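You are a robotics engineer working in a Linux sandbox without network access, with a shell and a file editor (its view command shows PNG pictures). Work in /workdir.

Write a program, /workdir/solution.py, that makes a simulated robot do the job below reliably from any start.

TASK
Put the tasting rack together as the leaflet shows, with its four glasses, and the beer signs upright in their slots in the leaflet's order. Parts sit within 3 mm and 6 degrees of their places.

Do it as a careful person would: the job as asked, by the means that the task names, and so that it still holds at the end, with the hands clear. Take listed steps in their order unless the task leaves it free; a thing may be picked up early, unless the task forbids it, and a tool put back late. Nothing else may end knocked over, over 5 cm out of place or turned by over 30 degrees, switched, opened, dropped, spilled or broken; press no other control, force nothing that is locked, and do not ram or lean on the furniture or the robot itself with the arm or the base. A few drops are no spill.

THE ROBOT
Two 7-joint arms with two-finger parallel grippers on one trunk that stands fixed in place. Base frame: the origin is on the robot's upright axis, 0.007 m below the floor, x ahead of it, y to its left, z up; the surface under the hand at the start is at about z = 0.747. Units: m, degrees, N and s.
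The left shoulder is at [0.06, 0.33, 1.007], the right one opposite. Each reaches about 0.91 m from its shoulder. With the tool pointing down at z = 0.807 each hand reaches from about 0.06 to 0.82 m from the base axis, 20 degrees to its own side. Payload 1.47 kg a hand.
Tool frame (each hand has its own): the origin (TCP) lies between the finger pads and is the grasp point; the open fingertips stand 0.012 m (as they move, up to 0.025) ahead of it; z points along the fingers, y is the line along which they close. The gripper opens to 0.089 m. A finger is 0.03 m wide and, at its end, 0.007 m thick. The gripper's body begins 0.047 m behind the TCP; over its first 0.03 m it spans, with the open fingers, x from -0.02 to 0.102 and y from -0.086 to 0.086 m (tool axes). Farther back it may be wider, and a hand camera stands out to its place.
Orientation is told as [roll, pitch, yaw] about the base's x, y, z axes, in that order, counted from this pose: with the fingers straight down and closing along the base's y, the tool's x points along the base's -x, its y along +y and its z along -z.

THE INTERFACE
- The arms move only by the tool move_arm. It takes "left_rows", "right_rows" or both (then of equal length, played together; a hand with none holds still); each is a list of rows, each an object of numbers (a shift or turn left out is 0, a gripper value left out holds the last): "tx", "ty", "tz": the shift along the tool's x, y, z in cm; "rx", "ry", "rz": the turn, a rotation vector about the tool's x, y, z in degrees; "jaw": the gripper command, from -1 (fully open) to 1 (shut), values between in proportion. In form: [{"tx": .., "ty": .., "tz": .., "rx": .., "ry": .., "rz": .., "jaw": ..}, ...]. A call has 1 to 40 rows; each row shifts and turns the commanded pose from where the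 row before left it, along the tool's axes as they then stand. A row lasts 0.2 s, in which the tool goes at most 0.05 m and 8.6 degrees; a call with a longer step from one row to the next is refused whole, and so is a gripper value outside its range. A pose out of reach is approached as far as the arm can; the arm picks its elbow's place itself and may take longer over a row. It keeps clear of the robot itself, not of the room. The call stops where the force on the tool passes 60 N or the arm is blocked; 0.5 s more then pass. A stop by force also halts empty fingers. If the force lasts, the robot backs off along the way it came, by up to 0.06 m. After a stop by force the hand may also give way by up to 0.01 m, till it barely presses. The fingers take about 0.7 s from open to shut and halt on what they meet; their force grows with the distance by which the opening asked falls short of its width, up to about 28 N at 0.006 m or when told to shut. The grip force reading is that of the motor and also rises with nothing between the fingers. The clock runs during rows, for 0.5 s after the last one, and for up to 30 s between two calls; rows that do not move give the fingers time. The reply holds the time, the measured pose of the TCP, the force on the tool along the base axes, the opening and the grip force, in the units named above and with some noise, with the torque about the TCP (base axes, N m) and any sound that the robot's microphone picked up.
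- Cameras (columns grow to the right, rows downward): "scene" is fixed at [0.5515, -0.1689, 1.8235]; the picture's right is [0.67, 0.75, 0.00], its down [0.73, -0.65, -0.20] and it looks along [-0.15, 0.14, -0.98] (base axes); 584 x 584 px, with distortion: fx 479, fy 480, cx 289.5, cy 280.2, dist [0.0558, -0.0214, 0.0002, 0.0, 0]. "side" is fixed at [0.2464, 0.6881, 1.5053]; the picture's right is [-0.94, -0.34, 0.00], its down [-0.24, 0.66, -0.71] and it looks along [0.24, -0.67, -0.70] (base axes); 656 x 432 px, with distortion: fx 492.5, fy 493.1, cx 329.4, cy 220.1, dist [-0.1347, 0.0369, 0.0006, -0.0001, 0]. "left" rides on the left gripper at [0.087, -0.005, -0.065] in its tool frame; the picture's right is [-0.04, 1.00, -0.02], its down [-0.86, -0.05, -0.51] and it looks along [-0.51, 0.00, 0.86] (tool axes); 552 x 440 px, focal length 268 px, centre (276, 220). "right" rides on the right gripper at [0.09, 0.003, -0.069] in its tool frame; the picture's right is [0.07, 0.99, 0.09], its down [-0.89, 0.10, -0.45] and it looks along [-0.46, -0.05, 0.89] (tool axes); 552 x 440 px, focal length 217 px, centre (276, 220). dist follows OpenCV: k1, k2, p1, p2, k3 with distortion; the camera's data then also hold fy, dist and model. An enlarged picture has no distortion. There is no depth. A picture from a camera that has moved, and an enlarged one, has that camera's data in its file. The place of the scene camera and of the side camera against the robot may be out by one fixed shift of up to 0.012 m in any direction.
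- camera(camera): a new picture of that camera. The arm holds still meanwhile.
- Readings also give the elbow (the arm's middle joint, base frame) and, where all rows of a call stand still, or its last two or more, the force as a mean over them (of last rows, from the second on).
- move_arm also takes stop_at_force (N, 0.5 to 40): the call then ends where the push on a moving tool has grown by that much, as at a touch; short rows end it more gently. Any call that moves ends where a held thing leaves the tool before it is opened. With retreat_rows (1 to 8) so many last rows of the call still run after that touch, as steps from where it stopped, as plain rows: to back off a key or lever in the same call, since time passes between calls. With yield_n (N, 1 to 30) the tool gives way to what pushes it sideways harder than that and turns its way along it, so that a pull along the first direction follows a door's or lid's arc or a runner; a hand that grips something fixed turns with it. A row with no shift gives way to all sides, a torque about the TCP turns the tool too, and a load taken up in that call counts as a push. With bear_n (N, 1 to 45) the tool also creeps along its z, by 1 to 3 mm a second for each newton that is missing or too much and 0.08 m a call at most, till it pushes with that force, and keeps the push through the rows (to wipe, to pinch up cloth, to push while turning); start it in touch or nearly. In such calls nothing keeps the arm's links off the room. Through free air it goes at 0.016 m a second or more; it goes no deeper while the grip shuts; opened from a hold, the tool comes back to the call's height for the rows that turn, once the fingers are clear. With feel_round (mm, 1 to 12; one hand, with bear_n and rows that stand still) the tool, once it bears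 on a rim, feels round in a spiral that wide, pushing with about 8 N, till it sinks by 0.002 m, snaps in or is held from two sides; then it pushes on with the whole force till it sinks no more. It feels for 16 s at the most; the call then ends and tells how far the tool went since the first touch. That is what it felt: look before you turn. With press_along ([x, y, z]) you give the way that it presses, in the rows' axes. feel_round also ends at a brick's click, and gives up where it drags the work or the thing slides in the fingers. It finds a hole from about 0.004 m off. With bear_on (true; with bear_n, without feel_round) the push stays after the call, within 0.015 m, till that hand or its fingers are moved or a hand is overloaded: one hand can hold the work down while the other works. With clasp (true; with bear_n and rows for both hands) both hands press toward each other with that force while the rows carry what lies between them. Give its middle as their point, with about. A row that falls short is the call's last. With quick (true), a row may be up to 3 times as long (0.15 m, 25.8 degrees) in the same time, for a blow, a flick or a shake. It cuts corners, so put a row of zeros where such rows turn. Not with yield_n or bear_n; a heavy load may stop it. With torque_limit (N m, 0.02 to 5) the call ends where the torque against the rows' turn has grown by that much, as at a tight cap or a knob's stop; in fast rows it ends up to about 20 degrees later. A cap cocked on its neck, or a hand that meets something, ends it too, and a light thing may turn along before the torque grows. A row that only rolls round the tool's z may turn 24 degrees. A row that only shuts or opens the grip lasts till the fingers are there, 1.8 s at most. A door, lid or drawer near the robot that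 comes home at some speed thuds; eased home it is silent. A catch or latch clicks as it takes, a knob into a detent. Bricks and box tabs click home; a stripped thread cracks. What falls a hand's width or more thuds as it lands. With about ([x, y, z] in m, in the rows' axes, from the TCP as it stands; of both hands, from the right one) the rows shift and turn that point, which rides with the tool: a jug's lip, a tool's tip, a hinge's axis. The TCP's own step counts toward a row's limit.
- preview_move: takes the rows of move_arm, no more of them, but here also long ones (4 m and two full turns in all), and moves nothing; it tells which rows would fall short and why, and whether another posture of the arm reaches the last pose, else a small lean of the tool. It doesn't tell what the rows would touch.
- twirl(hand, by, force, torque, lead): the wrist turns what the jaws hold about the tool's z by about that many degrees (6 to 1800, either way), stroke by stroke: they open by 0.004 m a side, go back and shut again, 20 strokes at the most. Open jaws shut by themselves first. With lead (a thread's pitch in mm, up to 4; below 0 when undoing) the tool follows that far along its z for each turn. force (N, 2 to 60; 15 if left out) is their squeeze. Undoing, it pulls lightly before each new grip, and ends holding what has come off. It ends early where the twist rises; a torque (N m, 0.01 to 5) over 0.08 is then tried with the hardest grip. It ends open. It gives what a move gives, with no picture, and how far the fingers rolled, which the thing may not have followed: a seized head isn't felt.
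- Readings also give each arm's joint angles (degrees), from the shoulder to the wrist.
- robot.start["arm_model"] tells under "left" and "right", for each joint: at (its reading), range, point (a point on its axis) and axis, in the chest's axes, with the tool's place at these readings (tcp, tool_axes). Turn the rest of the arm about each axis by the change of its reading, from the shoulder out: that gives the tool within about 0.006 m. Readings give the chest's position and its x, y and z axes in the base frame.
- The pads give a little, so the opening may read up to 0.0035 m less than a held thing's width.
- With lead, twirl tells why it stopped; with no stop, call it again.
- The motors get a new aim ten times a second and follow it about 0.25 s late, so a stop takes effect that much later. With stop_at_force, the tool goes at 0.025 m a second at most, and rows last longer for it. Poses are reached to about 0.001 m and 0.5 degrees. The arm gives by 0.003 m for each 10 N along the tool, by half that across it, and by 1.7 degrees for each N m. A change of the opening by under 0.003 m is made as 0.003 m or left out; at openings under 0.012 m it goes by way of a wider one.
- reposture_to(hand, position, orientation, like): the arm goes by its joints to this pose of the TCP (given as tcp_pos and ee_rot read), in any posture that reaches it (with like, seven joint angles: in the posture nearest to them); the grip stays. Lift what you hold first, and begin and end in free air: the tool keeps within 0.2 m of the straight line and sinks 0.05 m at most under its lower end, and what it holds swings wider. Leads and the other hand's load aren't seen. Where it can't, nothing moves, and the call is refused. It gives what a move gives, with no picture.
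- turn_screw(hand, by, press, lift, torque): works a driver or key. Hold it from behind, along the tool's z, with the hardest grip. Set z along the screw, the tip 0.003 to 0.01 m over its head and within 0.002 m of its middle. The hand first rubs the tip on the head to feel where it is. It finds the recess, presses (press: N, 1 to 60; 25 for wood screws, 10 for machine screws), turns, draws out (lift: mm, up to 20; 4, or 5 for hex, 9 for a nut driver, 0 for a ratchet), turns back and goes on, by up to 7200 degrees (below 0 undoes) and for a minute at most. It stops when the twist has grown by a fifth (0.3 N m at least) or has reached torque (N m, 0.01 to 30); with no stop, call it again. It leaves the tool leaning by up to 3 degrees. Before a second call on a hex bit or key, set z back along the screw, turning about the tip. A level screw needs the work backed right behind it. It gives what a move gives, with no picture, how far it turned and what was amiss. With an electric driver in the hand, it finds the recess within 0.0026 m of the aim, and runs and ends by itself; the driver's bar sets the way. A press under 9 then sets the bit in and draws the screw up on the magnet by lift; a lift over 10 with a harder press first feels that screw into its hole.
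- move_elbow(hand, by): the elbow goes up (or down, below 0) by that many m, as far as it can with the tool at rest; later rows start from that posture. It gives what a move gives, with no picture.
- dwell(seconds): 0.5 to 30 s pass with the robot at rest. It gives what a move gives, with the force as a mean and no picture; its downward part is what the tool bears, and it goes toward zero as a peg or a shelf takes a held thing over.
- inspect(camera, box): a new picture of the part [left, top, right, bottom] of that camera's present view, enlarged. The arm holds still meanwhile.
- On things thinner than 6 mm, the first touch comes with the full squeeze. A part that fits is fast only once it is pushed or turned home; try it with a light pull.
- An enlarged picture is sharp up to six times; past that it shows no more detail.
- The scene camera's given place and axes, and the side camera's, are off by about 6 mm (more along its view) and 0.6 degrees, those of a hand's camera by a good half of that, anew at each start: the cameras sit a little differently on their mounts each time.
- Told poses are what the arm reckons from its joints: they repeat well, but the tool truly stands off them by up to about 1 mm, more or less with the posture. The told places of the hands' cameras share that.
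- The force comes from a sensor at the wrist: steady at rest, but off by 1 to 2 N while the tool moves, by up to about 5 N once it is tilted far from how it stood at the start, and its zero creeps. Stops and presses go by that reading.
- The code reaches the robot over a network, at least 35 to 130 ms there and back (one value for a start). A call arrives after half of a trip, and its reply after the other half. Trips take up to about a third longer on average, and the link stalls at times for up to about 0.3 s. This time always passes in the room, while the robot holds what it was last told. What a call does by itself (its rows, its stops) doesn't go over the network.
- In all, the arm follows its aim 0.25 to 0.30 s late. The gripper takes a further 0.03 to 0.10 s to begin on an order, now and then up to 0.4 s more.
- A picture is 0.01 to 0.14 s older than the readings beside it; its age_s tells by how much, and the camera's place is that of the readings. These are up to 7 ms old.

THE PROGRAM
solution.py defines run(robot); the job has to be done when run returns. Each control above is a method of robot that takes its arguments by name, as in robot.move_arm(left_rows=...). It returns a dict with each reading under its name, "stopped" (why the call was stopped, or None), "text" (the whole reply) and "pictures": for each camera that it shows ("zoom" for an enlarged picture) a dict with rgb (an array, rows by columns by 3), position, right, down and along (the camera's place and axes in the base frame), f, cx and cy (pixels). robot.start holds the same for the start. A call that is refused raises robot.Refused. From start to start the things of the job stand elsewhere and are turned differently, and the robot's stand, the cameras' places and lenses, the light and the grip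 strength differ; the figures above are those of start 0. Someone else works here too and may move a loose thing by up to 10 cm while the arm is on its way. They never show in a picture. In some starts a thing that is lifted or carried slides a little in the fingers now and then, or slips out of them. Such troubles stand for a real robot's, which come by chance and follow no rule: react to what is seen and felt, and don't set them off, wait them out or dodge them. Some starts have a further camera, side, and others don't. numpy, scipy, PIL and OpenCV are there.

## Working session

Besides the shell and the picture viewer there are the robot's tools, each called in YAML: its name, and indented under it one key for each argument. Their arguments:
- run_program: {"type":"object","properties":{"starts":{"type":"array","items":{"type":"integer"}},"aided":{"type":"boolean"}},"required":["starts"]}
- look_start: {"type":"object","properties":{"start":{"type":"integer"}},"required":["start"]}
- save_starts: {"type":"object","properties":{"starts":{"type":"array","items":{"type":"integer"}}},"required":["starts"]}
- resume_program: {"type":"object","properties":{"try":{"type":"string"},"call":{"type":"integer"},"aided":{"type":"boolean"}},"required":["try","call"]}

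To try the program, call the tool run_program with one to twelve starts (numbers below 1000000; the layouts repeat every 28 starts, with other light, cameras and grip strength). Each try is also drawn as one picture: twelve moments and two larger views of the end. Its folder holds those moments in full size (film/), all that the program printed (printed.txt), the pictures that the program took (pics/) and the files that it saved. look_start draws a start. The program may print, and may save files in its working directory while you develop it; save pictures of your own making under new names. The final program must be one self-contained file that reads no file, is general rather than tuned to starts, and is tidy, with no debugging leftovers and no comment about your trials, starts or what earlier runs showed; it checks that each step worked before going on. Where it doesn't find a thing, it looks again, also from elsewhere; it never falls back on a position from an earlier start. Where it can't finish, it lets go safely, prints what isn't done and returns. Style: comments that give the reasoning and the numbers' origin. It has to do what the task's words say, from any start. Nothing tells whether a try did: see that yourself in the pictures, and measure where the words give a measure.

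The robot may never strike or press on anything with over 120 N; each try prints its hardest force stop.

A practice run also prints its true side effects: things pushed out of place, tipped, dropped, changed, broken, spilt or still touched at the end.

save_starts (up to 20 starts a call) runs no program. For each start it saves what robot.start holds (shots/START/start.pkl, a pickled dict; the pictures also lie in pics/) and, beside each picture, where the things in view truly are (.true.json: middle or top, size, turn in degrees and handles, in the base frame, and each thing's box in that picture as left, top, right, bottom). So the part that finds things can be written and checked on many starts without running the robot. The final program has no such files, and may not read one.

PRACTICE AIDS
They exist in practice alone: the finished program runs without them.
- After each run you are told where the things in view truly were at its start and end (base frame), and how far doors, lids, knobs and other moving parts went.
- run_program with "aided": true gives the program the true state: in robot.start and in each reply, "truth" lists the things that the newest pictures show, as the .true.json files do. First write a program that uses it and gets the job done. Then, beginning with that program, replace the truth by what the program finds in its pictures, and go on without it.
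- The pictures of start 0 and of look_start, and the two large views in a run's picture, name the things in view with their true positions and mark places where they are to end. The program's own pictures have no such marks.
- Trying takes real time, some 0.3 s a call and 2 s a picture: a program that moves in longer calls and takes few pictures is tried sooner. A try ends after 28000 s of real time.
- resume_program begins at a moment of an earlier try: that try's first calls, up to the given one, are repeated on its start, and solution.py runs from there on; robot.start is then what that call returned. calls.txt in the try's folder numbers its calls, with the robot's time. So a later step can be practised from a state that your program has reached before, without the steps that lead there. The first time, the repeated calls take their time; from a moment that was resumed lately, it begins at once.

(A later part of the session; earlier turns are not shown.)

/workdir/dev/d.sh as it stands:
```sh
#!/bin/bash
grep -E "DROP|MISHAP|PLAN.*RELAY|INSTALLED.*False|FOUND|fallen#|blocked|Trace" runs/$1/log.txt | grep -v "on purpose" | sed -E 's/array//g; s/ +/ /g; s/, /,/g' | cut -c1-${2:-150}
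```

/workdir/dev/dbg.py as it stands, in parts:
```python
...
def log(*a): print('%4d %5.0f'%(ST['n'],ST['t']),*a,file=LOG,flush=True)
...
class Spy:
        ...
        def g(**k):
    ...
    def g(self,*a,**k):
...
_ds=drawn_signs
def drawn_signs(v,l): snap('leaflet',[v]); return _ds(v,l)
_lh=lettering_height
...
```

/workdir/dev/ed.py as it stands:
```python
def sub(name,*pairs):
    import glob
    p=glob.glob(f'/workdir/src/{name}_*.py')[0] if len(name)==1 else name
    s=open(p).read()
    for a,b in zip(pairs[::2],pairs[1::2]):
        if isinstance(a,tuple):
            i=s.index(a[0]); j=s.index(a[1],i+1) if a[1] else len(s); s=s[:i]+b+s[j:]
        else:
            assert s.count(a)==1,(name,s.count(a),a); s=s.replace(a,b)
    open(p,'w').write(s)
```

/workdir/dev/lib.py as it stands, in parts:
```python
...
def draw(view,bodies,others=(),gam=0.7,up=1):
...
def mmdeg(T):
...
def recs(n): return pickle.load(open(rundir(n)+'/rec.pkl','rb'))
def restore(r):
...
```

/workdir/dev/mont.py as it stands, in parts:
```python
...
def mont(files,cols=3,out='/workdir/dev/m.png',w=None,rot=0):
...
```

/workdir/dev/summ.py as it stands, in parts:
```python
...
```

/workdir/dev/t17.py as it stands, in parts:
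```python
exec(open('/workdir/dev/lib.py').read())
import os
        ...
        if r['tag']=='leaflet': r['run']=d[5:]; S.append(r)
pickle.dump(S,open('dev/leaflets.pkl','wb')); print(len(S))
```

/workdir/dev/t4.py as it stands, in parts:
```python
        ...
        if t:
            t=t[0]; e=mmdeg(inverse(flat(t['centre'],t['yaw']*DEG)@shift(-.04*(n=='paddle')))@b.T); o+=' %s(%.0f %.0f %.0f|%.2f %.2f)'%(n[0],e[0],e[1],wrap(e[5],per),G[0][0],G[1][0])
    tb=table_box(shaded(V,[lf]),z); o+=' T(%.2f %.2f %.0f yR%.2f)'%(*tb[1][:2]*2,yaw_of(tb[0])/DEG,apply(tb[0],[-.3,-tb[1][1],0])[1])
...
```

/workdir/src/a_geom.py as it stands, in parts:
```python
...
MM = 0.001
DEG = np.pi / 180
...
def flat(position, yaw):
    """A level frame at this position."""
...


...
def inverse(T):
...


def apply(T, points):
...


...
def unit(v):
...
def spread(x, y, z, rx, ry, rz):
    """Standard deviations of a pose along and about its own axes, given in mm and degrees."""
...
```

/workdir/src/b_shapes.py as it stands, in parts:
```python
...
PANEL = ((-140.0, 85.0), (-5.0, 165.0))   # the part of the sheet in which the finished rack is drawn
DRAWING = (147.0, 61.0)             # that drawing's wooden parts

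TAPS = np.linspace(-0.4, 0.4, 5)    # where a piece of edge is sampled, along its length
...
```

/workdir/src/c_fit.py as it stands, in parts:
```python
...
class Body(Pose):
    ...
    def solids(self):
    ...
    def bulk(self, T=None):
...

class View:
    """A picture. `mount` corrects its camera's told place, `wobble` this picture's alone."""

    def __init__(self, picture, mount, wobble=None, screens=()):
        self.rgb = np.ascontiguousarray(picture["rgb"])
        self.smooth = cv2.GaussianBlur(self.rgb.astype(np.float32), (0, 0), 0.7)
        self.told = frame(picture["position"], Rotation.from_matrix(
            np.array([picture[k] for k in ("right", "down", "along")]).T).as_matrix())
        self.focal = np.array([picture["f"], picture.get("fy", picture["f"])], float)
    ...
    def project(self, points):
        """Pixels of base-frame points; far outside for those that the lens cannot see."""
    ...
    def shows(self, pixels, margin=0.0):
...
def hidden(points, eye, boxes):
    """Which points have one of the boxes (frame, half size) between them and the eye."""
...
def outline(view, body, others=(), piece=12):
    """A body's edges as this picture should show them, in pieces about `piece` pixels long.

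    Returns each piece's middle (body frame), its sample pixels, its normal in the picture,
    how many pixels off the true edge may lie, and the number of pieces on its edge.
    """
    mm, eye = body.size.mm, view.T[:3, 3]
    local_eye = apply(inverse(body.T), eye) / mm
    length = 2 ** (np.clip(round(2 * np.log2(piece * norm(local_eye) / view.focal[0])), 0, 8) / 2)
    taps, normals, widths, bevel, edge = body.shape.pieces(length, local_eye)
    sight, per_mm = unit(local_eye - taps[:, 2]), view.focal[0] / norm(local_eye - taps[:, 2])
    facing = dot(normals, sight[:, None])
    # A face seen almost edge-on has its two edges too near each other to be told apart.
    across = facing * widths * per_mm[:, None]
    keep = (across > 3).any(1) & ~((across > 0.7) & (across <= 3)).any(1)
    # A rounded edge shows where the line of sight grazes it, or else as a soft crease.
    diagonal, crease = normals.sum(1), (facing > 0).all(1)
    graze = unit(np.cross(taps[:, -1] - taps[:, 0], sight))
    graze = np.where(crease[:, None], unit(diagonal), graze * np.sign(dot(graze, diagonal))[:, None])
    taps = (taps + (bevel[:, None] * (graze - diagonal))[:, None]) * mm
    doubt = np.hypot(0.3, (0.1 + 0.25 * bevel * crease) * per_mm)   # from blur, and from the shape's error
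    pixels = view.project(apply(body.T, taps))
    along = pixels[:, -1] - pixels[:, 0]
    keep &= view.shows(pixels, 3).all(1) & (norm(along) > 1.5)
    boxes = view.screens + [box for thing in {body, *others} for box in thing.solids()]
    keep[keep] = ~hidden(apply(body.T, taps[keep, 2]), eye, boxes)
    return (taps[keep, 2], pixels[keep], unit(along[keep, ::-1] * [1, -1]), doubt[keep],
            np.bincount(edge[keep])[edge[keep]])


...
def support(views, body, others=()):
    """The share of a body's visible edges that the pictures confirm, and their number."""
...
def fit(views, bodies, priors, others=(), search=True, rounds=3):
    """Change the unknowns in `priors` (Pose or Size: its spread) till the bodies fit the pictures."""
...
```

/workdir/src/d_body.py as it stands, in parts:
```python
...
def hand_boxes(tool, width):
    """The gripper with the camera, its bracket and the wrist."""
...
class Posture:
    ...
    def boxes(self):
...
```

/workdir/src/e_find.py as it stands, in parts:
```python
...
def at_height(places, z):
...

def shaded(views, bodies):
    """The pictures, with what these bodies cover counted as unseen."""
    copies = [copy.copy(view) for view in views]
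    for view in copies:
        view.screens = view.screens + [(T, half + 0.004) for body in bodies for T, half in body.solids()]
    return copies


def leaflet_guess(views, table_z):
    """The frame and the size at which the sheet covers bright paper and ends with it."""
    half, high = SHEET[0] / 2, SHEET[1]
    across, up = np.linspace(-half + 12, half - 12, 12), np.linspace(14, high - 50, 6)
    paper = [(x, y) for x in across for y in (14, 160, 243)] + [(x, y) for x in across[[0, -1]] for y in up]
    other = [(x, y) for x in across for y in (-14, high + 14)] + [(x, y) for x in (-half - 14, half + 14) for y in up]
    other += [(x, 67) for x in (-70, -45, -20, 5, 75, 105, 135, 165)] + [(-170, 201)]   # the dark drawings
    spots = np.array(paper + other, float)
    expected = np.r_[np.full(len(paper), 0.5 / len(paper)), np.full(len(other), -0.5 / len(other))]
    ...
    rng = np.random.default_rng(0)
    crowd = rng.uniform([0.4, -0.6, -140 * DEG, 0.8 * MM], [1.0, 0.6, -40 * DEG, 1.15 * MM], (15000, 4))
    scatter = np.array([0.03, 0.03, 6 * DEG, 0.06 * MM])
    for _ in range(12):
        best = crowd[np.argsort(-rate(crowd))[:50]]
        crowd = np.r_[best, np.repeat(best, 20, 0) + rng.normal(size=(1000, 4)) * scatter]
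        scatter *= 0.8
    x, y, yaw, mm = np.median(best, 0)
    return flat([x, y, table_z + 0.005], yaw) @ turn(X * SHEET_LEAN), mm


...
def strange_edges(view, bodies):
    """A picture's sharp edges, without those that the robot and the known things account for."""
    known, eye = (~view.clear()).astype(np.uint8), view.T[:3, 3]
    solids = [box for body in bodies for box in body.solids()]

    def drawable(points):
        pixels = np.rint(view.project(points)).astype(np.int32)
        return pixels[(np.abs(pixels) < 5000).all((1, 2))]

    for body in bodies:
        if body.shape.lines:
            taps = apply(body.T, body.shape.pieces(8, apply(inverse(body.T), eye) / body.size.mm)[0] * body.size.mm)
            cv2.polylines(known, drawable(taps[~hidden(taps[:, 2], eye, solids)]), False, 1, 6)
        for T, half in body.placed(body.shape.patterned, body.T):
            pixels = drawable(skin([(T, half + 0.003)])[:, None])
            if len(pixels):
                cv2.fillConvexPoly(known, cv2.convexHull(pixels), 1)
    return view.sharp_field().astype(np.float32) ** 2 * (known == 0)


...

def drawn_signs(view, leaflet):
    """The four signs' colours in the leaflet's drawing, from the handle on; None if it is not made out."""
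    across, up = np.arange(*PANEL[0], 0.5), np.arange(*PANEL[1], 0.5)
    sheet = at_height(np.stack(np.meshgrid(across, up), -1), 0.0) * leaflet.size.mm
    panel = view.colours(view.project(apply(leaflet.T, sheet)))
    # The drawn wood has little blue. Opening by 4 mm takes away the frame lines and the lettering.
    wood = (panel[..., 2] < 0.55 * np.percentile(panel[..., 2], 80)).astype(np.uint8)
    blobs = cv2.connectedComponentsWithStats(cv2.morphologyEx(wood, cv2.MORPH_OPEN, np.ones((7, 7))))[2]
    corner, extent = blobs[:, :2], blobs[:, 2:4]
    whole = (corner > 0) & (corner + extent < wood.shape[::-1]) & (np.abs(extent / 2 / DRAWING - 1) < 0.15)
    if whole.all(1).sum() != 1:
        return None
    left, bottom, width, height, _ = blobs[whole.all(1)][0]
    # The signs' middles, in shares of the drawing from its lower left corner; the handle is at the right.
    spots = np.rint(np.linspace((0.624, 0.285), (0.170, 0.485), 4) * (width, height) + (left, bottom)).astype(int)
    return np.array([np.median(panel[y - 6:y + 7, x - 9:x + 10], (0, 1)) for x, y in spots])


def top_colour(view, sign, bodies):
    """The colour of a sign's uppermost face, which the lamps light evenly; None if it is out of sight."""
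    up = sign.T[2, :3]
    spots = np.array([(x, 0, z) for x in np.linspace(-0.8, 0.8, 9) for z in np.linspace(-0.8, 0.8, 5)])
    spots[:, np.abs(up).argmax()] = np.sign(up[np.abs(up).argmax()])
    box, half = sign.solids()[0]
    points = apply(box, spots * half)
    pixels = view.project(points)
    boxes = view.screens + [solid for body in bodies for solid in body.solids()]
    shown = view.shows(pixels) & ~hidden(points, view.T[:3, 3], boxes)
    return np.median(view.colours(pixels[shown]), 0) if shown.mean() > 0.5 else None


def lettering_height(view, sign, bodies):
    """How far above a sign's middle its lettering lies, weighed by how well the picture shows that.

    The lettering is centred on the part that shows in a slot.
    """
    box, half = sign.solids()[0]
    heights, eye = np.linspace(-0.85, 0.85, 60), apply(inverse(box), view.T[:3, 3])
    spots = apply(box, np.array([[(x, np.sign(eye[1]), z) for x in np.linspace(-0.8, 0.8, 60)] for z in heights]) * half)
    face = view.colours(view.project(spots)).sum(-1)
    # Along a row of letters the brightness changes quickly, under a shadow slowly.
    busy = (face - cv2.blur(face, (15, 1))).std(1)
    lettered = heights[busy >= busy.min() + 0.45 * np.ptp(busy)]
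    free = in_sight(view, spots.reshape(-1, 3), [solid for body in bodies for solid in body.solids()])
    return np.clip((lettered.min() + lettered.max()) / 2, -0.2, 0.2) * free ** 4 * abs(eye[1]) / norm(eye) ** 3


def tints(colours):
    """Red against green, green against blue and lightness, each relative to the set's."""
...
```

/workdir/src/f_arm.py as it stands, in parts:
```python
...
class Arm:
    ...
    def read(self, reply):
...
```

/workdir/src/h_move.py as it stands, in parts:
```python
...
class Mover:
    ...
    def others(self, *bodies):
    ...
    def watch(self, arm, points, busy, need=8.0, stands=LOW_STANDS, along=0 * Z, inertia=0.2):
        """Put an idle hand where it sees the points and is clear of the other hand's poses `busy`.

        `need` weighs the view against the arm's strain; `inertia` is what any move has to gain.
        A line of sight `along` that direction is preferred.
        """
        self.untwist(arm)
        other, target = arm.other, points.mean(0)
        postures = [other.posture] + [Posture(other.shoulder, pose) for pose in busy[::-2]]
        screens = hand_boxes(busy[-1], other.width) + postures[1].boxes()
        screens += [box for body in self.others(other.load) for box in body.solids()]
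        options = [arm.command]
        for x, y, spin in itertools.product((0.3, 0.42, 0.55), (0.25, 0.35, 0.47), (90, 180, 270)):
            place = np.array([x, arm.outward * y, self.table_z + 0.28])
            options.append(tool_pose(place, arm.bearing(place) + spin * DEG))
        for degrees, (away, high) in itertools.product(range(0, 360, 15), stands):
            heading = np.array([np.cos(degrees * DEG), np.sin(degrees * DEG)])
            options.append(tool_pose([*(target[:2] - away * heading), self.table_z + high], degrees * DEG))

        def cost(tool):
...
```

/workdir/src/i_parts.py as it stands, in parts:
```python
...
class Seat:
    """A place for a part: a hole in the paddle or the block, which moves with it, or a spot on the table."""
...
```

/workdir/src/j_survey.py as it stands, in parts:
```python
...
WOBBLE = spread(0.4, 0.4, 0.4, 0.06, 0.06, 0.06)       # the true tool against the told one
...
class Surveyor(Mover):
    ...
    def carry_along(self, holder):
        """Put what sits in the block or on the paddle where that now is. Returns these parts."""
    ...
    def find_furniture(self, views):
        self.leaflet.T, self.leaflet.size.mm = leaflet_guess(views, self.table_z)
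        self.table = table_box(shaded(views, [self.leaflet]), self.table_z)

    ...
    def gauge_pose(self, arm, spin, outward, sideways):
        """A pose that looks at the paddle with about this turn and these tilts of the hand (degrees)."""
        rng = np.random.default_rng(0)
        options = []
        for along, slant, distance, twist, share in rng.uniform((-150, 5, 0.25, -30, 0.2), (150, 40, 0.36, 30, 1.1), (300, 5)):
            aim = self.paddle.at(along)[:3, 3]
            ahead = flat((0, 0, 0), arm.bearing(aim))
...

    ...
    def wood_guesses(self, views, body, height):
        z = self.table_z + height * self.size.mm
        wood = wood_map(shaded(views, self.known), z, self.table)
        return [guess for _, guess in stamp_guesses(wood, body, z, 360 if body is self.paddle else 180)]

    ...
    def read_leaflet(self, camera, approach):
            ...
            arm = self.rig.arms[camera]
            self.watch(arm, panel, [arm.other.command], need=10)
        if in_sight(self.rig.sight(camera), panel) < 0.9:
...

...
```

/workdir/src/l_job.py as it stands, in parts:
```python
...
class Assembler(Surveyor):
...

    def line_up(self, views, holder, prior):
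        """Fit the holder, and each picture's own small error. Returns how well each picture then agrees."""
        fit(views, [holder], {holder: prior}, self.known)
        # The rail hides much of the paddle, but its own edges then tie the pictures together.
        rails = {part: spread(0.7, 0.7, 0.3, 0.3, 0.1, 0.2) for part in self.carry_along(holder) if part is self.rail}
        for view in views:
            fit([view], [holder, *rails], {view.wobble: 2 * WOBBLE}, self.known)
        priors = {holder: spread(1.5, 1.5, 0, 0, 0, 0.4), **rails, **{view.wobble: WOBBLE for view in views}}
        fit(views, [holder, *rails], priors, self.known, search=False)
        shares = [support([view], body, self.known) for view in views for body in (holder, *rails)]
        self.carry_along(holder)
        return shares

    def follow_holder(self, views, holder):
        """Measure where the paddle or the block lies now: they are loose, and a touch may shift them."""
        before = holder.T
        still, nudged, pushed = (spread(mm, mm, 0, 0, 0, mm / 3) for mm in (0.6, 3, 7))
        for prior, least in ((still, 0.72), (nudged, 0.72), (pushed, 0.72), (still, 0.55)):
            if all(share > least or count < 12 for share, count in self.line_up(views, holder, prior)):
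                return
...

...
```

View /workdir/dev/m.png

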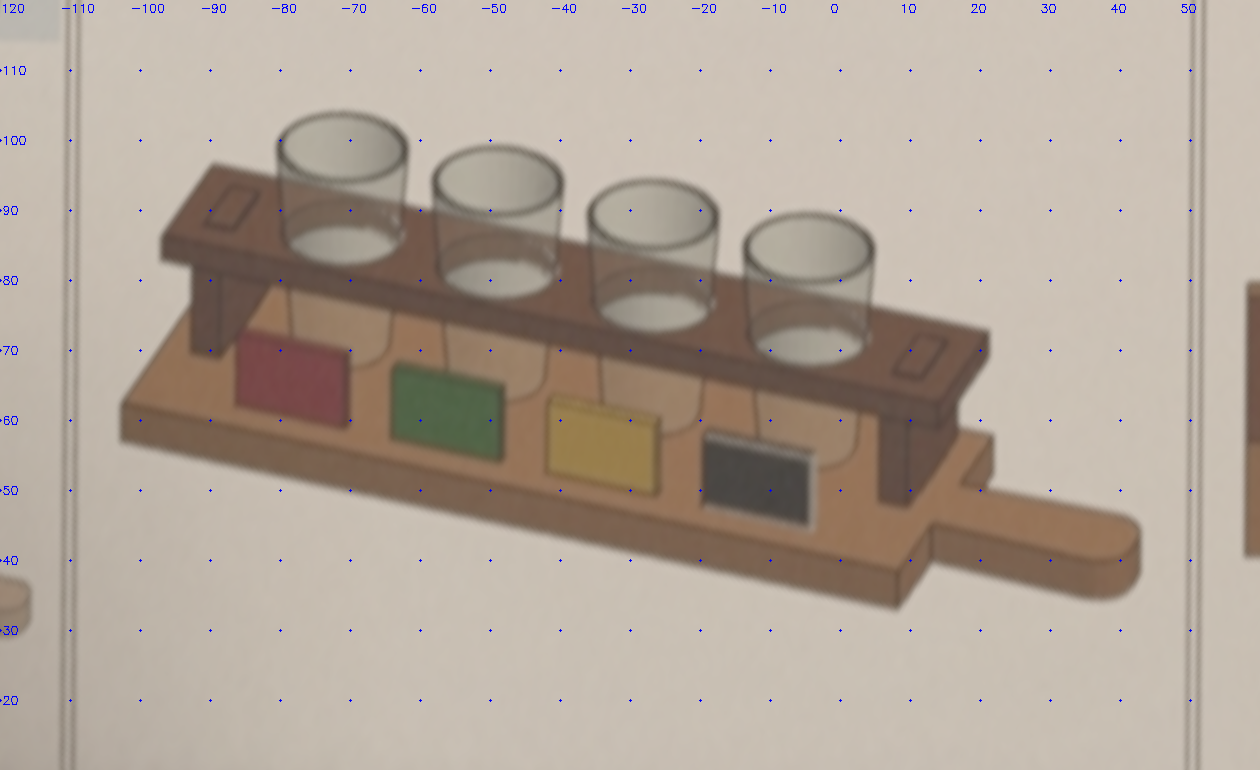

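```bash
cd /workdir && python3 - <<'E'
exec(open('dev/ed.py').read())
sub('b',"DRAWING = (147.0, 61.0)             # that drawing's wooden parts\n",
'''DRAWING = [(-103, 57), (8, 33), (13, 40), (37, 34), (43, 38), (43, 46), (21, 50), (22, 58), (17, 61), (21, 73),
           (-90, 97), (-97, 84), (-93, 77), (-103, 62)]   # the outline of that drawing's wooden parts
DRAWN_SIGNS = np.linspace((-12, 51), (-78, 66), 4)        # the middles of its signs, from the handle on
''')
sub('e','def leaflet_guess','''def evolve(rate, low, high, scatter):
    """The figures, about within these limits, that rate best: the best of a random crowd breed ever closer copies."""
    rng = np.random.default_rng(0)
    crowd = rng.uniform(low, high, (15000, len(low)))
    for generation in range(12):
        best = crowd[np.argsort(-rate(crowd))[:50]]
        crowd = np.r_[best, np.repeat(best, 20, 0) + rng.normal(size=(1000, len(low))) * scatter * 0.8 ** generation]
    return np.median(best, 0)


def leaflet_guess''',
('''    rng = np.random.default_rng(0)
    crowd = rng.uniform([0.4''','    return flat([x, y, table_z + 0.005]'),
'''    x, y, yaw, mm = evolve(rate, (0.4, -0.6, -140 * DEG, 0.8 * MM), (1.0, 0.6, -40 * DEG, 1.15 * MM),
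                           (0.03, 0.03, 6 * DEG, 0.06 * MM))
''',
('def drawn_signs','def top_colour'),'''def drawn_signs(view, leaflet):
    """The four signs' colours in the leaflet's drawing, from the handle on; None if it is not made out."""
    corners = np.array(DRAWING, float)
    sides = np.roll(corners, -1, 0) - corners
    rim, inward = corners + sides * np.array([0.2, 0.5, 0.8])[:, None, None], unit(sides[:, ::-1] * (-1, 1))

    def colours(warps, spots):
        """The sheet's place is known roughly, so the drawing may seem shifted, stretched and sheared."""
        spots = spots.reshape(-1, 2)
        moved = spots + warps[:, None, :2] + (spots - corners.mean(0)) @ warps[:, 2:].reshape(-1, 2, 2)
        return view.colours(view.project(apply(leaflet.T, at_height(moved, 0.0) * leaflet.size.mm)))

    def rate(warps):
        """The drawn wood has far less blue than the paper. Across 4 mm, a shadow changes that little."""
        paper, wood = (np.log(colours(warps, rim + mm * inward)[..., 2] + 3) for mm in (-2, 2))
        return np.clip((paper - wood) / 0.5, -1, 1).mean(1)

    limits = np.array([25, 25, 0.08, 0.08, 0.08, 0.08])
    warp = evolve(rate, -limits, limits, (2, 2, 0.03, 0.03, 0.03, 0.03))[None]
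    if rate(warp)[0] < 0.8:
        return None
    patch = np.array(list(itertools.product(range(-4, 5), range(-3, 4))))
    return np.array([np.median(colours(warp, middle + patch)[0], 0) for middle in DRAWN_SIGNS])


''')
E
cat > /tmp/t.py <<'E'
exec(open('/workdir/dev/lib.py').read())
S=pickle.load(open('dev/leaflets.pkl','rb'))
_e=evolve
def evolve(rate,*a):
    w=_e(rate,*a); ST.append((rate(w[None])[0],w)); return w
ST=[]; out=[]
ref=np.array([[25,25,25],[120,95,30],[25,60,25],[80,22,22.]])
for r in S:
    J,V,_=restore(r); t0=time.time(); c=drawn_signs(V[0],J.leaflet); s=''
    if c is not None:
        l=tints(c)@tints(ref).T; (a,o),(b,_)=sorted(((l[range(4),o].sum(),o) for o in itertools.permutations(range(4))),reverse=True)[:2]; s=''.join('kygr'[k] for k in o)+' %.2f %.2f'%(a,a-b)
    out.append('%s %s %.2f %s %s'%(r['run'][1:].replace('_start','/'),V[0].cam[0],ST[-1][0],np.round(ST[-1][1][:2]).astype(int),s))
for k in range(0,len(out),3): print(' | '.join(out[k:k+3]))
print(time.time()-t0)
E
python3 /tmp/t.py
```

```text
13/1 s 1.00 [ 3 13] kygr 0.99 0.29 | 13/10 s 1.00 [6 8] kygr 0.95 0.28 | 13/11 s 1.00 [15 -3] kygr 0.99 0.30
13/2 s 1.00 [  1 -10] kygr 0.97 0.28 | 13/6 s 1.00 [7 7] kygr 0.98 0.30 | 13/9 s 0.99 [ 9 27] kygr 0.96 0.30
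14/0 s 1.00 [-2 -3] kygr 0.99 0.30 | 14/12 s 1.00 [1 5] kygr 0.98 0.31 | 14/14 s 1.00 [0 7] kygr 0.98 0.30
14/15 s 1.00 [-1 16] kygr 0.99 0.30 | 14/16 s 1.00 [ 1 -4] kygr 0.96 0.28 | 14/17 s 1.00 [ -6 -20] kygr 0.99 0.32
14/19 s 1.00 [ 7 25] kygr 0.99 0.28 | 14/21 s 1.00 [ 5 -6] krgy 0.98 0.27 | 14/22 s 1.00 [0 0] kygr 0.99 0.29
14/5 s 1.00 [7 4] kygr 0.95 0.29 | 14/8 s 0.99 [ 2 -6] kygr 0.96 0.29 | 15/19 s 1.00 [ 7 26] kygr 0.99 0.29
15/20 s 1.00 [-1 -8] kygr 0.95 0.29 | 16/20 s 1.00 [1 5] kygr 0.96 0.29 | 16/8 s 1.00 [-1 -4] kygr 0.96 0.28
17/13 s 1.00 [1 1] kygr 0.99 0.29 | 17/18 s 1.00 [3 3] kygr 0.98 0.31 | 17/19 s 1.00 [2 2] kygr 0.99 0.27
17/23 s 1.00 [6 6] krgy 0.98 0.27 | 17/24 l 1.00 [10  4] kygr 0.98 0.30 | 17/25 s 1.00 [ 5 12] kygr 0.95 0.29
17/26 s 1.00 [3 9] kygr 0.98 0.31 | 17/27 s 1.00 [4 9] kygr 0.99 0.28 | 17/3 s 1.00 [8 4] krgy 0.99 0.29
17/6 s 1.00 [3 7] kygr 0.98 0.30 | 17/7 s 1.00 [-2 -4] kygr 0.98 0.28 | 17/8 s 1.00 [-2 -3] kygr 0.96 0.28
18/0 s 1.00 [1 0] kygr 0.99 0.30 | 18/1 s 1.00 [1 5] kygr 0.99 0.30 | 18/2 s 1.00 [ 1 -2] kygr 0.97 0.28
18/23 l 1.00 [6 3] krgy 0.99 0.29 | 20/0 s 1.00 [0 0] kygr 0.99 0.30 | 20/1 s 1.00 [1 3] kygr 0.99 0.29
20/19 s 1.00 [1 4] kygr 0.99 0.28 | 20/5 l 1.00 [4 9] kygr 0.93 0.29 | 20/5 l 1.00 [4 9] kygr 0.93 0.31
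20/5 r 1.00 [8 9] kygr 0.93 0.33 | 20/5 l 1.00 [5 9] kygr 0.93 0.31 | 20/5 r 1.00 [ 8 10] kygr 0.93 0.30
20/5 l 1.00 [4 9] kygr 0.93 0.31 | 20/5 r 1.00 [ 9 10] kygr 0.93 0.31
0.15255498886108398
```

```bash
cd /workdir && python3 - <<'E'
exec(open('dev/ed.py').read())
sub('e','np.array([25, 25, 0.08','np.array([30, 40, 0.08')
sub('j','''            self.watch(arm, panel, [arm.other.command], need=10)''','''            self.watch(arm, panel, [arm.other.command], need=10, inertia=-3.0)''')
E
python3 /tmp/t.py | tr '|' '\n' | awk '$3<0.99' ; python3 - <<'E'
exec(open('/workdir/dev/lib.py').read())
o=[]
for f in sorted(glob.glob('runs/01[3-8]*/log.txt')):
    L=open(f).read().split('\n')
    a=[l for l in L if ' leaflet (' in l and '[[' in l]; b=[l for l in L if ' colours [[' in l]
    if a and b:
        l=tints(np.array(eval(a[-1][a[-1].index('[['):])))@tints(np.array(eval(b[-1][b[-1].index('[['):]))).T
        (x,_),(y,_)=sorted(((l[range(4),q].sum(),q) for q in itertools.permutations(range(4))),reverse=True)[:2]; o.append((round(x,2),round(x-y,2)))
print(np.sort(np.array(o),0)[:6].T)
E
dev/d.sh 020_start0 130; echo; dev/d.sh 020_start1 130 | uniq -f2 | head -60; grep -B6 -A6 "paddle is not" runs/020_start19/log.txt | cut -c1-220
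```

```text
0.15263652801513672
[[0.94 0.94 0.94 0.95 0.95 0.96]
 [0.2  0.2  0.2  0.21 0.22 0.22]]
 34 64 FOUND rail [ 0.636 -0.054 0.769] [0. 0.2 1. ] [ 0.2 0.5 -0.8]
 101 174 DROP rail 8 of 14 [ 0.492 -0.026 0.89 ]
 114 189 fallen#28 0.14
 117 189 FOUND rail [ 0.567 -0.04 0.773] [-0. 0.1 1. ] [-0.6 0. -0.6]
 213 364 DROP glass 8 of 14 [0.525 0.072 0.868]
 224 378 fallen#62 0.14
 236 402 fallen#66 0.26
 250 428 FOUND glass [0.369 0.115 0.766] [0. 1. 0.1] [-0.3 -0.4 -0.4]
 250 428 MISHAP no hand can bring the glass to its place
 252 428 FOUND glass [0.369 0.115 0.766] [0. 1. 0.1] [-0.2 -0.2 -0.3]
 252 428 MISHAP no hand can bring the glass to its place
 254 428 FOUND glass [0.369 0.115 0.766] [0. 1. 0.1] [-0.2 -0.3 -0.3]
 254 428 MISHAP no hand can bring the glass to its place
 254 428 INSTALLED glass False
 257 487 MISHAP the glass is not where it should be
 261 491 FOUND glass [0.38 0.183 0.746] [0. 0. 1.] [ 1.5 -1.2 -1.1]
 269 508 DROP glass 3 of 17 [0.387 0.175 0.887]
 284 524 fallen#79 0.14
 290 524 FOUND glass [0.365 0.266 0.765] [0. 1. 0.1] [ 0.5 0.6 -1.4]
 290 524 MISHAP no hand can bring the glass to its place
 293 524 FOUND glass [0.365 0.266 0.765] [0. 1. 0.1] [ 0.4 0.5 -1.4]
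 293 524 MISHAP no hand can bring the glass to its place
 293 524 INSTALLED glass False
 301 581 DROP glass 4 of 21 [0.402 0.299 0.888]
 311 594 fallen#85 0.14
 317 594 FOUND glass [0.419 0.41 0.765] [0. 1. 0.1] [-0. 0.2 -1.1]
 317 594 PLAN glass 12.47 left w52 (90,72,0) [ 0. 11. 75.] from [0.419 0.41 0.765] to [0.389 0.024 0.767] None RELAY
 374 739 FOUND glass [0.37 0.114 0.766] [0. 1. 0.1] [-0.3 0.3 -0.5]
 374 739 PLAN glass 13.02 left w52 (90,126,0) [ 0. 11. 55.] from [0.37 0.114 0.766] to [0.534 0.193 0.767] None RELAY
 416 838 fallen#110 0.14
 422 841 FOUND glass [0.384 0.212 0.766] [0. 1. 0.1] [-0.2 -0.3 -0.4]
 422 841 PLAN glass 8.03 left w52 (90,54,0) [ 0. 11. 81.] from [0.384 0.212 0.766] to [0.358 0.1 0.747] None RELAY
 461 927 FOUND sign [0.447 0.026 0.765] [0. 0.1 1. ] [-0.3 0.6 -1.1]

 32 66 FOUND rail [0.579 0.124 0.764] [-0. 0. 1.] [-0.4 0.2 -0.5]
 43 95 MISHAP the right arm stopped: stopped in row 4 (right hand): the held thing left the tool; the commanded pose is now the me
 54 105 FOUND upright [ 0.486 -0.356 0.758] [-0. -0. 1.] [-0.4 -0.8 -0.7]
 98 189 DROP rail 8 of 15 [0.433 0.034 0.884]
 114 210 fallen#23 0.14
 121 218 FOUND rail [0.5 0.059 0.77 ] [-0. 0. 1.] [-0.3 -0.6 -0. ]
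 149 269 MISHAP the right arm stopped: stopped in row 18 (right hand): the held thing left the tool; the commanded pose is now the
 156 274 FOUND sign [0.495 0.117 0.758] [ 0. -0. 1.] [-0.9 -0.1 -0.4]
 213 382 DROP glass 8 of 13 [0.44 0.125 0.838]
 226 400 fallen#56 0.14
 248 438 fallen#62 0.26
 254 438 FOUND glass [0.278 0.147 0.759] [0. 1. 0.1] [-0.4 1.7 -1.2]
 254 438 MISHAP no place for the left hand to wait
 257 438 FOUND glass [0.278 0.147 0.759] [0. 1. 0.1] [-0.1 1.6 -0.9]
 257 438 MISHAP no place for the left hand to wait
 260 438 FOUND glass [0.278 0.147 0.759] [0. 1. 0.1] [-0.2 1.5 -1. ]
 260 438 MISHAP no place for the left hand to wait
 263 438 FOUND glass [0.278 0.147 0.759] [0. 1. 0.1] [-0.3 1.6 -1. ]
 263 438 MISHAP no place for the left hand to wait
 266 438 FOUND glass [0.278 0.147 0.759] [0. 1. 0.1] [-0.2 1.6 -1. ]
 266 438 MISHAP no place for the left hand to wait
 269 438 FOUND glass [0.278 0.147 0.759] [0. 1. 0.1] [-0.1 1.5 -1. ]
 269 438 MISHAP no place for the left hand to wait
 272 438 FOUND glass [0.278 0.147 0.759] [0. 1. 0.1] [-0.2 1.5 -1. ]
 272 438 MISHAP no place for the left hand to wait
 275 438 FOUND glass [0.278 0.147 0.759] [0. 1. 0.1] [-0.3 1.5 -1. ]
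 275 438 MISHAP no place for the left hand to wait
 278 438 FOUND glass [0.278 0.147 0.759] [0. 1. 0.1] [-0.3 1.6 -1.1]
 278 438 MISHAP no place for the left hand to wait
 281 438 FOUND glass [0.278 0.147 0.759] [0. 1. 0.1] [-0.3 1.5 -1.1]
 281 438 MISHAP no place for the left hand to wait
 284 438 FOUND glass [0.278 0.147 0.759] [0. 1. 0.1] [-0.2 1.6 -1. ]
 284 438 MISHAP no place for the left hand to wait
 284 438 INSTALLED glass False
 292 501 DROP glass 5 of 20 [0.586 0.274 0.879]
 302 513 fallen#77 0.14
 309 524 FOUND glass [0.653 0.327 0.759] [0. 1. 0.1] [ 2.2 0.4 -1. ]
 309 524 PLAN glass 14.04 left w52 (90,108,0) [ 0. 11. 60.] from [0.653 0.327 0.759] to [ 0.57 -0.085 0.76 ] None RELAY
 353 654 DROP glass 9 of 21 [0.408 0.151 0.879]
 363 672 fallen#89 0.14
 376 696 fallen#94 0.26
 398 741 fallen#100 inf
 417 778 fallen#105 inf
 436 828 fallen#109 inf
 451 871 fallen#113 inf
 463 896 FOUND glass [ 0.41 -0.043 0.766] [0. 1. 0.2] [ -26.8 -145.3 -28.3]
 463 896 MISHAP no hand can bring the glass to its place
 477 946 fallen#119 0.14
 486 946 FOUND glass [ 0.42 -0.037 0.783] [0. 1. 0.] [ -20. -140.1 -20.5]
 486 946 MISHAP no hand can bring the glass to its place
 489 946 FOUND glass [ 0.42 -0.036 0.784] [0. 1. 0.] [ -20.1 -139.8 -20.8]
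 489 946 MISHAP no hand can bring the glass to its place
 489 946 INSTALLED glass False
 510 1051 FOUND glass [0.277 0.147 0.758] [0. 1. 0.1] [-1. 2.1 -1.8]
 510 1051 MISHAP no place for the left hand to wait
 513 1051 FOUND glass [0.277 0.147 0.758] [0. 1. 0.1] [-1.1 2.2 -2.1]
 513 1051 MISHAP no place for the left hand to wait
 516 1051 FOUND glass [0.277 0.147 0.758] [0. 1. 0.1] [-0.9 2.1 -1.8]
 516 1051 MISHAP no place for the left hand to wait
 519 1051 FOUND glass [0.277 0.147 0.758] [0. 1. 0.1] [-1. 2.1 -1.9]
 348   614   measure#84 glass [ 0.8 -0.4  1.   0.   0.   0. ] [('l', '0.84/97'), ('r', '0.78/49')] [ 0.6  1.4 -0.7]
 349   616     l 4 [ 0.626 -0.098  0.901] e [ 0.1 -0.1 -0.3] w50.7 F [ 0.  -0.6 -0.6] M [0.11, 0.02, -0.01] spin 145 elb -7 edge 242 j3 -4 gap 116   
 350   623     l 32 [ 0.626 -0.099  0.84 ] e [ 1.1  0.1 -2.1] w50.7 F [-0.5 -0.4  1.4] M [0.1, -0.01, 0.0] spin 144 elb -6 edge 248 j3 -3 gap 135 {'stop_at_force': 5}  
 351   624     l 3 [ 0.626 -0.099  0.839] e [ 0.3 -0.1 -0.2] w61.2 F [-0.3 -0.3  0.4] M [0.06, -0.04, 0.0] spin 144 elb -6 edge 249 j3 -3 gap 136   
 352   626     l 6 [ 0.625 -0.099  0.894] e [ 0.2  0.5 -0.7] w61.2 F [-0.3 -0.4  0.4] M [0.07, -0.03, 0.0] spin 145 elb -5 edge 241 j3 -3 gap 119   
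 353   628     l 3 [ 0.625 -0.099  0.894] e [ 0.1  0.3 -0.4] w88.7 F [-0.3 -0.5  0.3] M [0.08, -0.03, 0.0] spin 145 elb -5 edge 241 j3 -3 gap 119   
 355   628 MISHAP the paddle is not where it was
 357   628 find_holder#86 True 2 ('paddle', array([ 0.578, -0.013,  0.751]), 'lean 0', [('r', '0.91/48'), ('s', '0.71/4')], array([-10.7,  10.4,  -0.9]))
 359   628    guess#87 0.65 [ 0.631 -0.102  0.753] [0.01 0.   1.  ] lr [2.7 1.5 0.1]
 359   628 FOUND glass [ 0.631 -0.102  0.753] [0. 0. 1.] [3.1 1.7 0.1]
 359   628 PLAN glass 1.29 right w53 (90, 0, 0) [ 0.  0. 89.] from [ 0.631 -0.102  0.753] to [ 0.631 -0.1    0.751] paddle 
 360   637     l 27 [0.58  0.093 0.922] e [0.  0.7 0.8] w88.7 F [-0.6 -0.4  0.6] M [0.07, -0.09, -0.01] spin 309 elb -63 edge 205 j3 -42 gap 245   
 361   640     r 10 [ 0.632 -0.102  0.887] e [-0.4 -0.5 -0.1] w88.7 F [-0.5 -0.6  0.1] M [0.08, -0.08, 0.0] spin 68 elb -16 edge 347 j3 -10 gap 86   
```

```bash
cd /workdir && grep -E "^ 25[0-4] " runs/020_start1/log.txt | cut -c1-170; python3 - <<'E'
exec(open('/workdir/dev/lib.py').read())
R=recs('20_19'); J,V,p=restore(R[85]); print(R[85]['tag'])
for q in J.parts: q.seat=Seat(q.T,J.paddle)
T=J.paddle.T
for mm in (3,7,0.6):
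    J.paddle.T=T
    for v in V: v.wobble.T=np.eye(4)
    print(mm,J.line_up(V,J.paddle,spread(mm,mm,0,0,0,mm/3)),mmdeg(inverse(T)@J.paddle.T),[mmdeg(v.wobble.T) for v in V])
mont([draw(v,[J.paddle,J.rail],J.known) for v in V],cols=2)
E
```

```text
 251   438 resting#63 [0.234 0.148 0.74 ] 1
 254   438    guess#64 0.69 [0.278 0.147 0.759] [0.01 1.   0.07] lrs [-0.4  1.7 -1.2]
 254   438 FOUND glass [0.278 0.147 0.759] [0.  1.  0.1] [-0.4  1.7 -1.2]
 254   438 PLAN glass 5.21 right w54 (270, -36, 0) [ 0. 13. 85.] from [0.278 0.147 0.759] to [0.44  0.125 0.758] paddle 
 254   438 MISHAP no place for the left hand to wait
holder
3 [(np.float64(0.9637383988339172), 55), (np.float64(0.6939435053513251), 111), (np.float64(0.37095844541557504), 3), (np.float64(0.36348796007515405), 170)] [-0.2  -1.4   0.    0.    0.    0.06] [array([ 0.19,  0.2 ,  0.22,  0.01,  0.01, -0.02]), array([-0.09, -0.1 , -0.05,  0.01, -0.01,  0.02])]
7 [(np.float64(0.9545832847192972), 44), (np.float64(0.6501766031798851), 111), (np.float64(0.0), 1), (np.float64(0.47824528488137824), 168)] [-0.38 -2.16  0.    0.    0.    0.01] [array([ 0.79,  0.32,  0.33, -0.01,  0.06, -0.02]), array([-1.04,  0.1 , -0.58, -0.03, -0.19,  0.02])]
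0.6 [(np.float64(0.9637383775627192), 55), (np.float64(0.6853659011897861), 111), (np.float64(0.3709580714303819), 3), (np.float64(0.3522088690795987), 170)] [-0.21 -1.38  0.    0.    0.    0.05] [array([ 0.17,  0.2 ,  0.22,  0.01,  0.01, -0.02]), array([-0.09, -0.1 , -0.05,  0.01, -0.01,  0.02])]
```

View /workdir/dev/m.png

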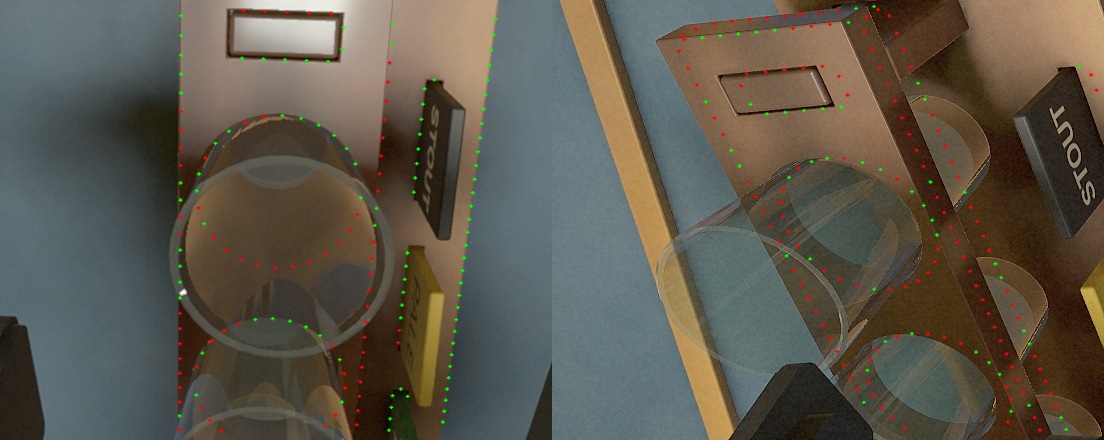

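```bash
cd /workdir && python3 - <<'E'
exec(open('dev/ed.py').read())
sub('l',('    def line_up','    def follow_holder'),'''    def line_up(self, views, holder, prior):
        """Fit the holder, and each picture's own small error. Returns how well each picture then agrees."""
        # The rail hides much of the paddle, but its own edges then tie the pictures together.
        # It has 1.3 mm of play each way, and a glass in it bends the look of what is behind.
        rails = {part: spread(1, 1, 0.3, 0.3, 0.1, 0.25) for part in self.carry_along(holder) if part is self.rail}
        views = shaded(views, [box for glass in self.glasses if glass.seat for box in glass.bulk()], 0.0)
        fit(views, [holder], {holder: prior}, self.known)
        self.carry_along(holder)
        if rails:
            fit(views, rails, rails, self.known)
        for view in views:
            fit([view], [holder, *rails], {view.wobble: 2 * WOBBLE}, self.known)
        priors = {holder: spread(1.5, 1.5, 0, 0, 0, 0.4), **rails, **{view.wobble: WOBBLE for view in views}}
        fit(views, [holder, *rails], priors, self.known, search=False)
        shares = [support([view], body, self.known) for view in views for body in (holder, *rails)]
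        self.carry_along(holder)
        return shares

''')
sub('e',('def shaded','def evolve'),'''def shaded(views, boxes, margin=0.004):
    """The pictures, with what these boxes cover counted as unseen."""
    copies = [copy.copy(view) for view in views]
    for view in copies:
        view.screens = view.screens + [(T, half + margin) for T, half in boxes]
    return copies


''',
'''    solids = [box for body in bodies for box in body.solids()]
''','''    solids = solids_of(bodies)
''',
'''    boxes = view.screens + [solid for body in bodies for solid in body.solids()]
    shown = view.shows(pixels) & ~hidden(points, view.T[:3, 3], boxes)''','''    shown = view.shows(pixels) & ~hidden(points, view.T[:3, 3], view.screens + solids_of(bodies))''',
'[solid for body in bodies for solid in body.solids()])','solids_of(bodies))')
sub('c','class View:','''def solids_of(bodies):
    return [box for body in bodies for box in body.solids()]


class View:''',
'''    boxes = view.screens + [box for thing in {body, *others} for box in thing.solids()]
    keep[keep] = ~hidden(apply(body.T, taps[keep, 2]), eye, boxes)''','''    keep[keep] = ~hidden(apply(body.T, taps[keep, 2]), eye, view.screens + solids_of({body, *others}))''')
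sub('h','''        screens = hand_boxes(busy[-1], other.width) + postures[1].boxes()
        screens += [box for body in self.others(other.load) for box in body.solids()]
''','''        screens = hand_boxes(busy[-1], other.width) + postures[1].boxes() + solids_of(self.others(other.load))
''')
s=open('src/j_survey.py').read()
s=s.replace('shaded(views, [self.leaflet])','shaded(views, self.leaflet.solids())').replace('shaded(views, self.known)','shaded(views, solids_of(self.known))')
open('src/j_survey.py','w').write(s)
E
grep -n "shaded(" src/*.py | cut -c1-140
cat > dev/t18.py <<'E'
exec(open('/workdir/dev/lib.py').read())
for run in sys.argv[1:]:
    R=recs(run); out=[]
    for i,r in enumerate(R):
        if r['tag']!='holder' or r['part']!=1: continue
        J,V,p=restore(r)
        if abs(J.rail.T[2,3]-J.paddle.T[2,3]-0.053)>0.005: continue
        for q in J.parts:
            l=apply(inverse(J.paddle.T),q.T[:3,3])
            q.seat=Seat(q.T,J.paddle) if abs(l[1])<0.05 and abs(l[0])<0.17 and (abs(l[2])<0.003 or q is J.rail) else None
        sh=J.line_up(V,J.paddle,spread(.6,.6,0,0,0,.2))
        out.append(int(100*min([s for s,n in sh if n>=12] or [1])))
    print(run,out,flush=True)
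E
python3 dev/t18.py 20_19 20_0 17_3 17_6 17_7 17_8 > /tmp/a.txt & python3 dev/t18.py 17_13 17_18 17_24 17_25 17_26 17_27 > /tmp/b.txt; wait; cat /tmp/a.txt /tmp/b.txt; grep -h "SITS glass" runs/01[3-7]*/log.txt | tr -d '[]' | awk '{for(i=5;i<=7;i++){v=$i<0?-$i:$i; if(v>m[i])m[i]=v; s[i]+=v*v}; n++} END{for(i=5;i<=7;i++) print m[i], sqrt(s[i]/n)}'
```

```text
src/e_find.py:96:def shaded(views, boxes, margin=0.004):
src/j_survey.py:63:        self.table = table_box(shaded(views, self.leaflet.solids()), self.table_z)
src/j_survey.py:167:        wood = wood_map(shaded(views, solids_of(self.known)), z, self.table)
src/j_survey.py:193:        wood = wood_map(shaded(views, solids_of(self.known)), z, self.table)
src/j_survey.py:211:        guesses = scan_guesses(shaded(views, self.leaflet.solids()), probe, at_height(self.table[0][:2, 3], self.table_z
src/l_job.py:38:        views = shaded(views, [box for glass in self.glasses if glass.seat for box in glass.bulk()], 0.0)
20_19 [78, 71, 83, 86, 74, 73, 88, 90, 92, 77, 69, 86, 79, 71, 90, 69, 41, 87, 81, 83, 81]
20_0 [91, 84, 70, 67, 71, 75, 62, 80, 79, 92, 89, 79, 74, 86, 66, 67, 87, 85, 64, 82, 92]
17_3 [79, 79, 77, 66, 78, 74, 75, 73, 68, 65, 80, 91, 90, 80, 85, 83, 90, 76]
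17_6 [86, 85, 92, 94, 81, 95, 88, 89, 85, 87, 91, 80, 95, 75, 81, 81, 84, 92]
17_7 [88, 81, 74, 74, 91, 92, 82, 87, 89, 75, 89, 72, 71, 77, 74, 70, 85, 84]
17_8 [84, 90, 87, 86, 80, 72, 71, 87, 84, 81, 90, 96, 72, 88, 82, 89, 63, 96, 91]
17_13 [95, 89, 85, 79, 85, 87, 79, 81, 78, 88, 98, 71, 93, 80, 92, 73, 97, 92]
17_18 [80, 85, 87, 83, 78, 69, 80, 90, 87, 74, 87, 79, 96, 73, 89, 70, 76, 92]
17_24 [93, 71, 87, 81, 91, 86, 89, 72, 88, 89, 96, 67, 96, 85, 92, 74, 83, 90]
17_25 [94, 87, 87, 93, 88, 90, 87, 71, 87, 73, 94, 81, 84, 87, 90, 92, 70, 69, 80, 88, 86]
17_26 [95, 86, 86, 90, 81, 90, 82, 91, 90, 55, 97, 79, 81, 75, 95, 89, 88, 91]
17_27 [79, 93, 89, 95, 89, 90, 89, 75, 90, 86, 86, 68, 72, 83, 74, 89, 88, 91]
1.9 0.759511
2.1 0.851553
0.9 0.501521
```

```bash
cd /workdir && grep -E "^ 3(3[5-9]|4[0-9]|6[0-9]|7[0-9]) " runs/020_start19/log.txt | grep -E "paddle#|measure" | cut -c1-200; cat > /tmp/t.py <<'E'
exec(open('/workdir/dev/lib.py').read())
def prep(r):
    J,V,p=restore(r)
    for q in J.parts:
        l=apply(inverse(J.paddle.T),q.T[:3,3])
        q.seat=Seat(q.T,J.paddle) if abs(l[1])<0.05 and abs(l[0])<0.17 and (abs(l[2])<0.003 or q is J.rail) else None
    return J,V
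ims=[]
for run,k in (('20_19',16),('17_26',9),('20_0',6)):
    R=[r for r in recs(run) if r['tag']=='holder' and r['part']==1 and abs(r['T'][4][2,3]-r['T'][1][2,3]-0.053)<0.005]
    J,V=prep(R[k]); T=J.rail.T
    fit(V,[J.rail],{J.rail:spread(3,3,2,2,1,1)},J.known); print(mmdeg(inverse(T)@J.rail.T),[support([v],J.rail,J.known) for v in V]); J.rail.T=T
    ca=J.carry_along; n=[0]
    def c(h):
        n[0]+=1
        return ca(h) if n[0]<3 else None
    J.carry_along=c
    print(J.line_up(V,J.paddle,spread(.6,.6,0,0,0,.2)),mmdeg(inverse(T)@J.rail.T))
    ims+=[draw(v,[J.paddle,J.rail],J.known) for v in shaded(V,[b for g in J.glasses if g.seat for b in g.bulk()],0)]
mont(ims,cols=2)
E
python3 /tmp/t.py | sed 's/np.float64//g'
```

```text
 339   596   paddle#80 [-0. -1.  0.] [('l', '0.99/74'), ('r', '0.86/17')] [array([-0.6,  0.1, -0.1]), array([ 1.1, -0.3,  0.4])]
 339   596   measure#81 glass [-0.1 -0.7 -0.8 -0.3 -0.1 -0. ] [('l', '0.95/74'), ('r', '0.80/85')] [ 0.7  0.7 -0.9]
 341   600   measure#82 glass [-0.4 -1.2  0.1  0.   0.   0. ] [('l', '0.95/99')] [ 0.1  0.3 -1.4]
 348   614   paddle#83 [-0.1 -0.   0. ] [('l', '0.74/89'), ('r', '1.00/4')] [array([-0.5, -0. , -0. ]), array([ 1. , -0.3,  0.4])]
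 348   614   measure#84 glass [ 0.8 -0.4  1.   0.   0.   0. ] [('l', '0.84/97'), ('r', '0.78/49')] [ 0.6  1.4 -0.7]
 363   640   measure#88 glass [-1.8 -2.2 -0.7  0.   0.   0. ] [('r', '0.94/74'), ('l', '0.41/51')] [ 1.2 -0.5 -0.6]
 372   654   paddle#89 [ 2.9 -3.  -0.1] [('r', '1.00/48'), ('l', '0.90/62')] [array([ 0.6, -0. , -0. ]), array([0.5, 0. , 0.2])]
 372   654   measure#90 glass [-0.6  0.4  0.   0.1 -0.5  0. ] [('r', '0.93/96'), ('l', '0.45/33')] [ 1.1  0.2 -0.2]
 375   656   paddle#91 [ 0.2 -0.1  0. ] [('r', '0.90/54'), ('l', '0.88/61')] [array([ 0.5, -0.1, -0. ]), array([0.5, 0.1, 0.1])]
 375   656   measure#92 glass [-0.  -0.1 -0.   0.1  0.   0. ] [('r', '0.92/96'), ('l', '0.65/34')] [ 1.4 -0.1  0.1]
[-0.35 -3.07  1.18 -0.25 -0.11  0.16] [((0.28345840432585523), 112), ((0.9024479221861609), 166)]
[((0.9637379069302126), 55), ((0.7451957220077813), 36), ((0.2693752807770933), 4), ((0.4189354643607593), 109)] [ 0.18  0.58 -0.16 -0.08 -0.02 -0.15]
[-0.04  0.53  0.64  0.07 -0.06  0.15] [((0.5982067256402753), 92), ((0.9220120003303297), 184)]
[((0.9672362537995635), 27), ((0.5524394037768074), 92), ((0.8347693592695343), 24), ((0.9206366702176171), 185)] [-0.02  0.36  0.14 -0.03 -0.06  0.18]
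[ 0.78  0.15  0.38 -0.8  -0.06  0.13] [((0.7845288846336148), 127), ((0.6289408875359654), 70)]
[((0.9556805868541077), 79), ((0.7920385274706436), 127), ((0.7894829676793392), 124), ((0.6206232336685676), 70)] [ 0.57  0.14  0.2  -0.22  0.01  0.12]
```

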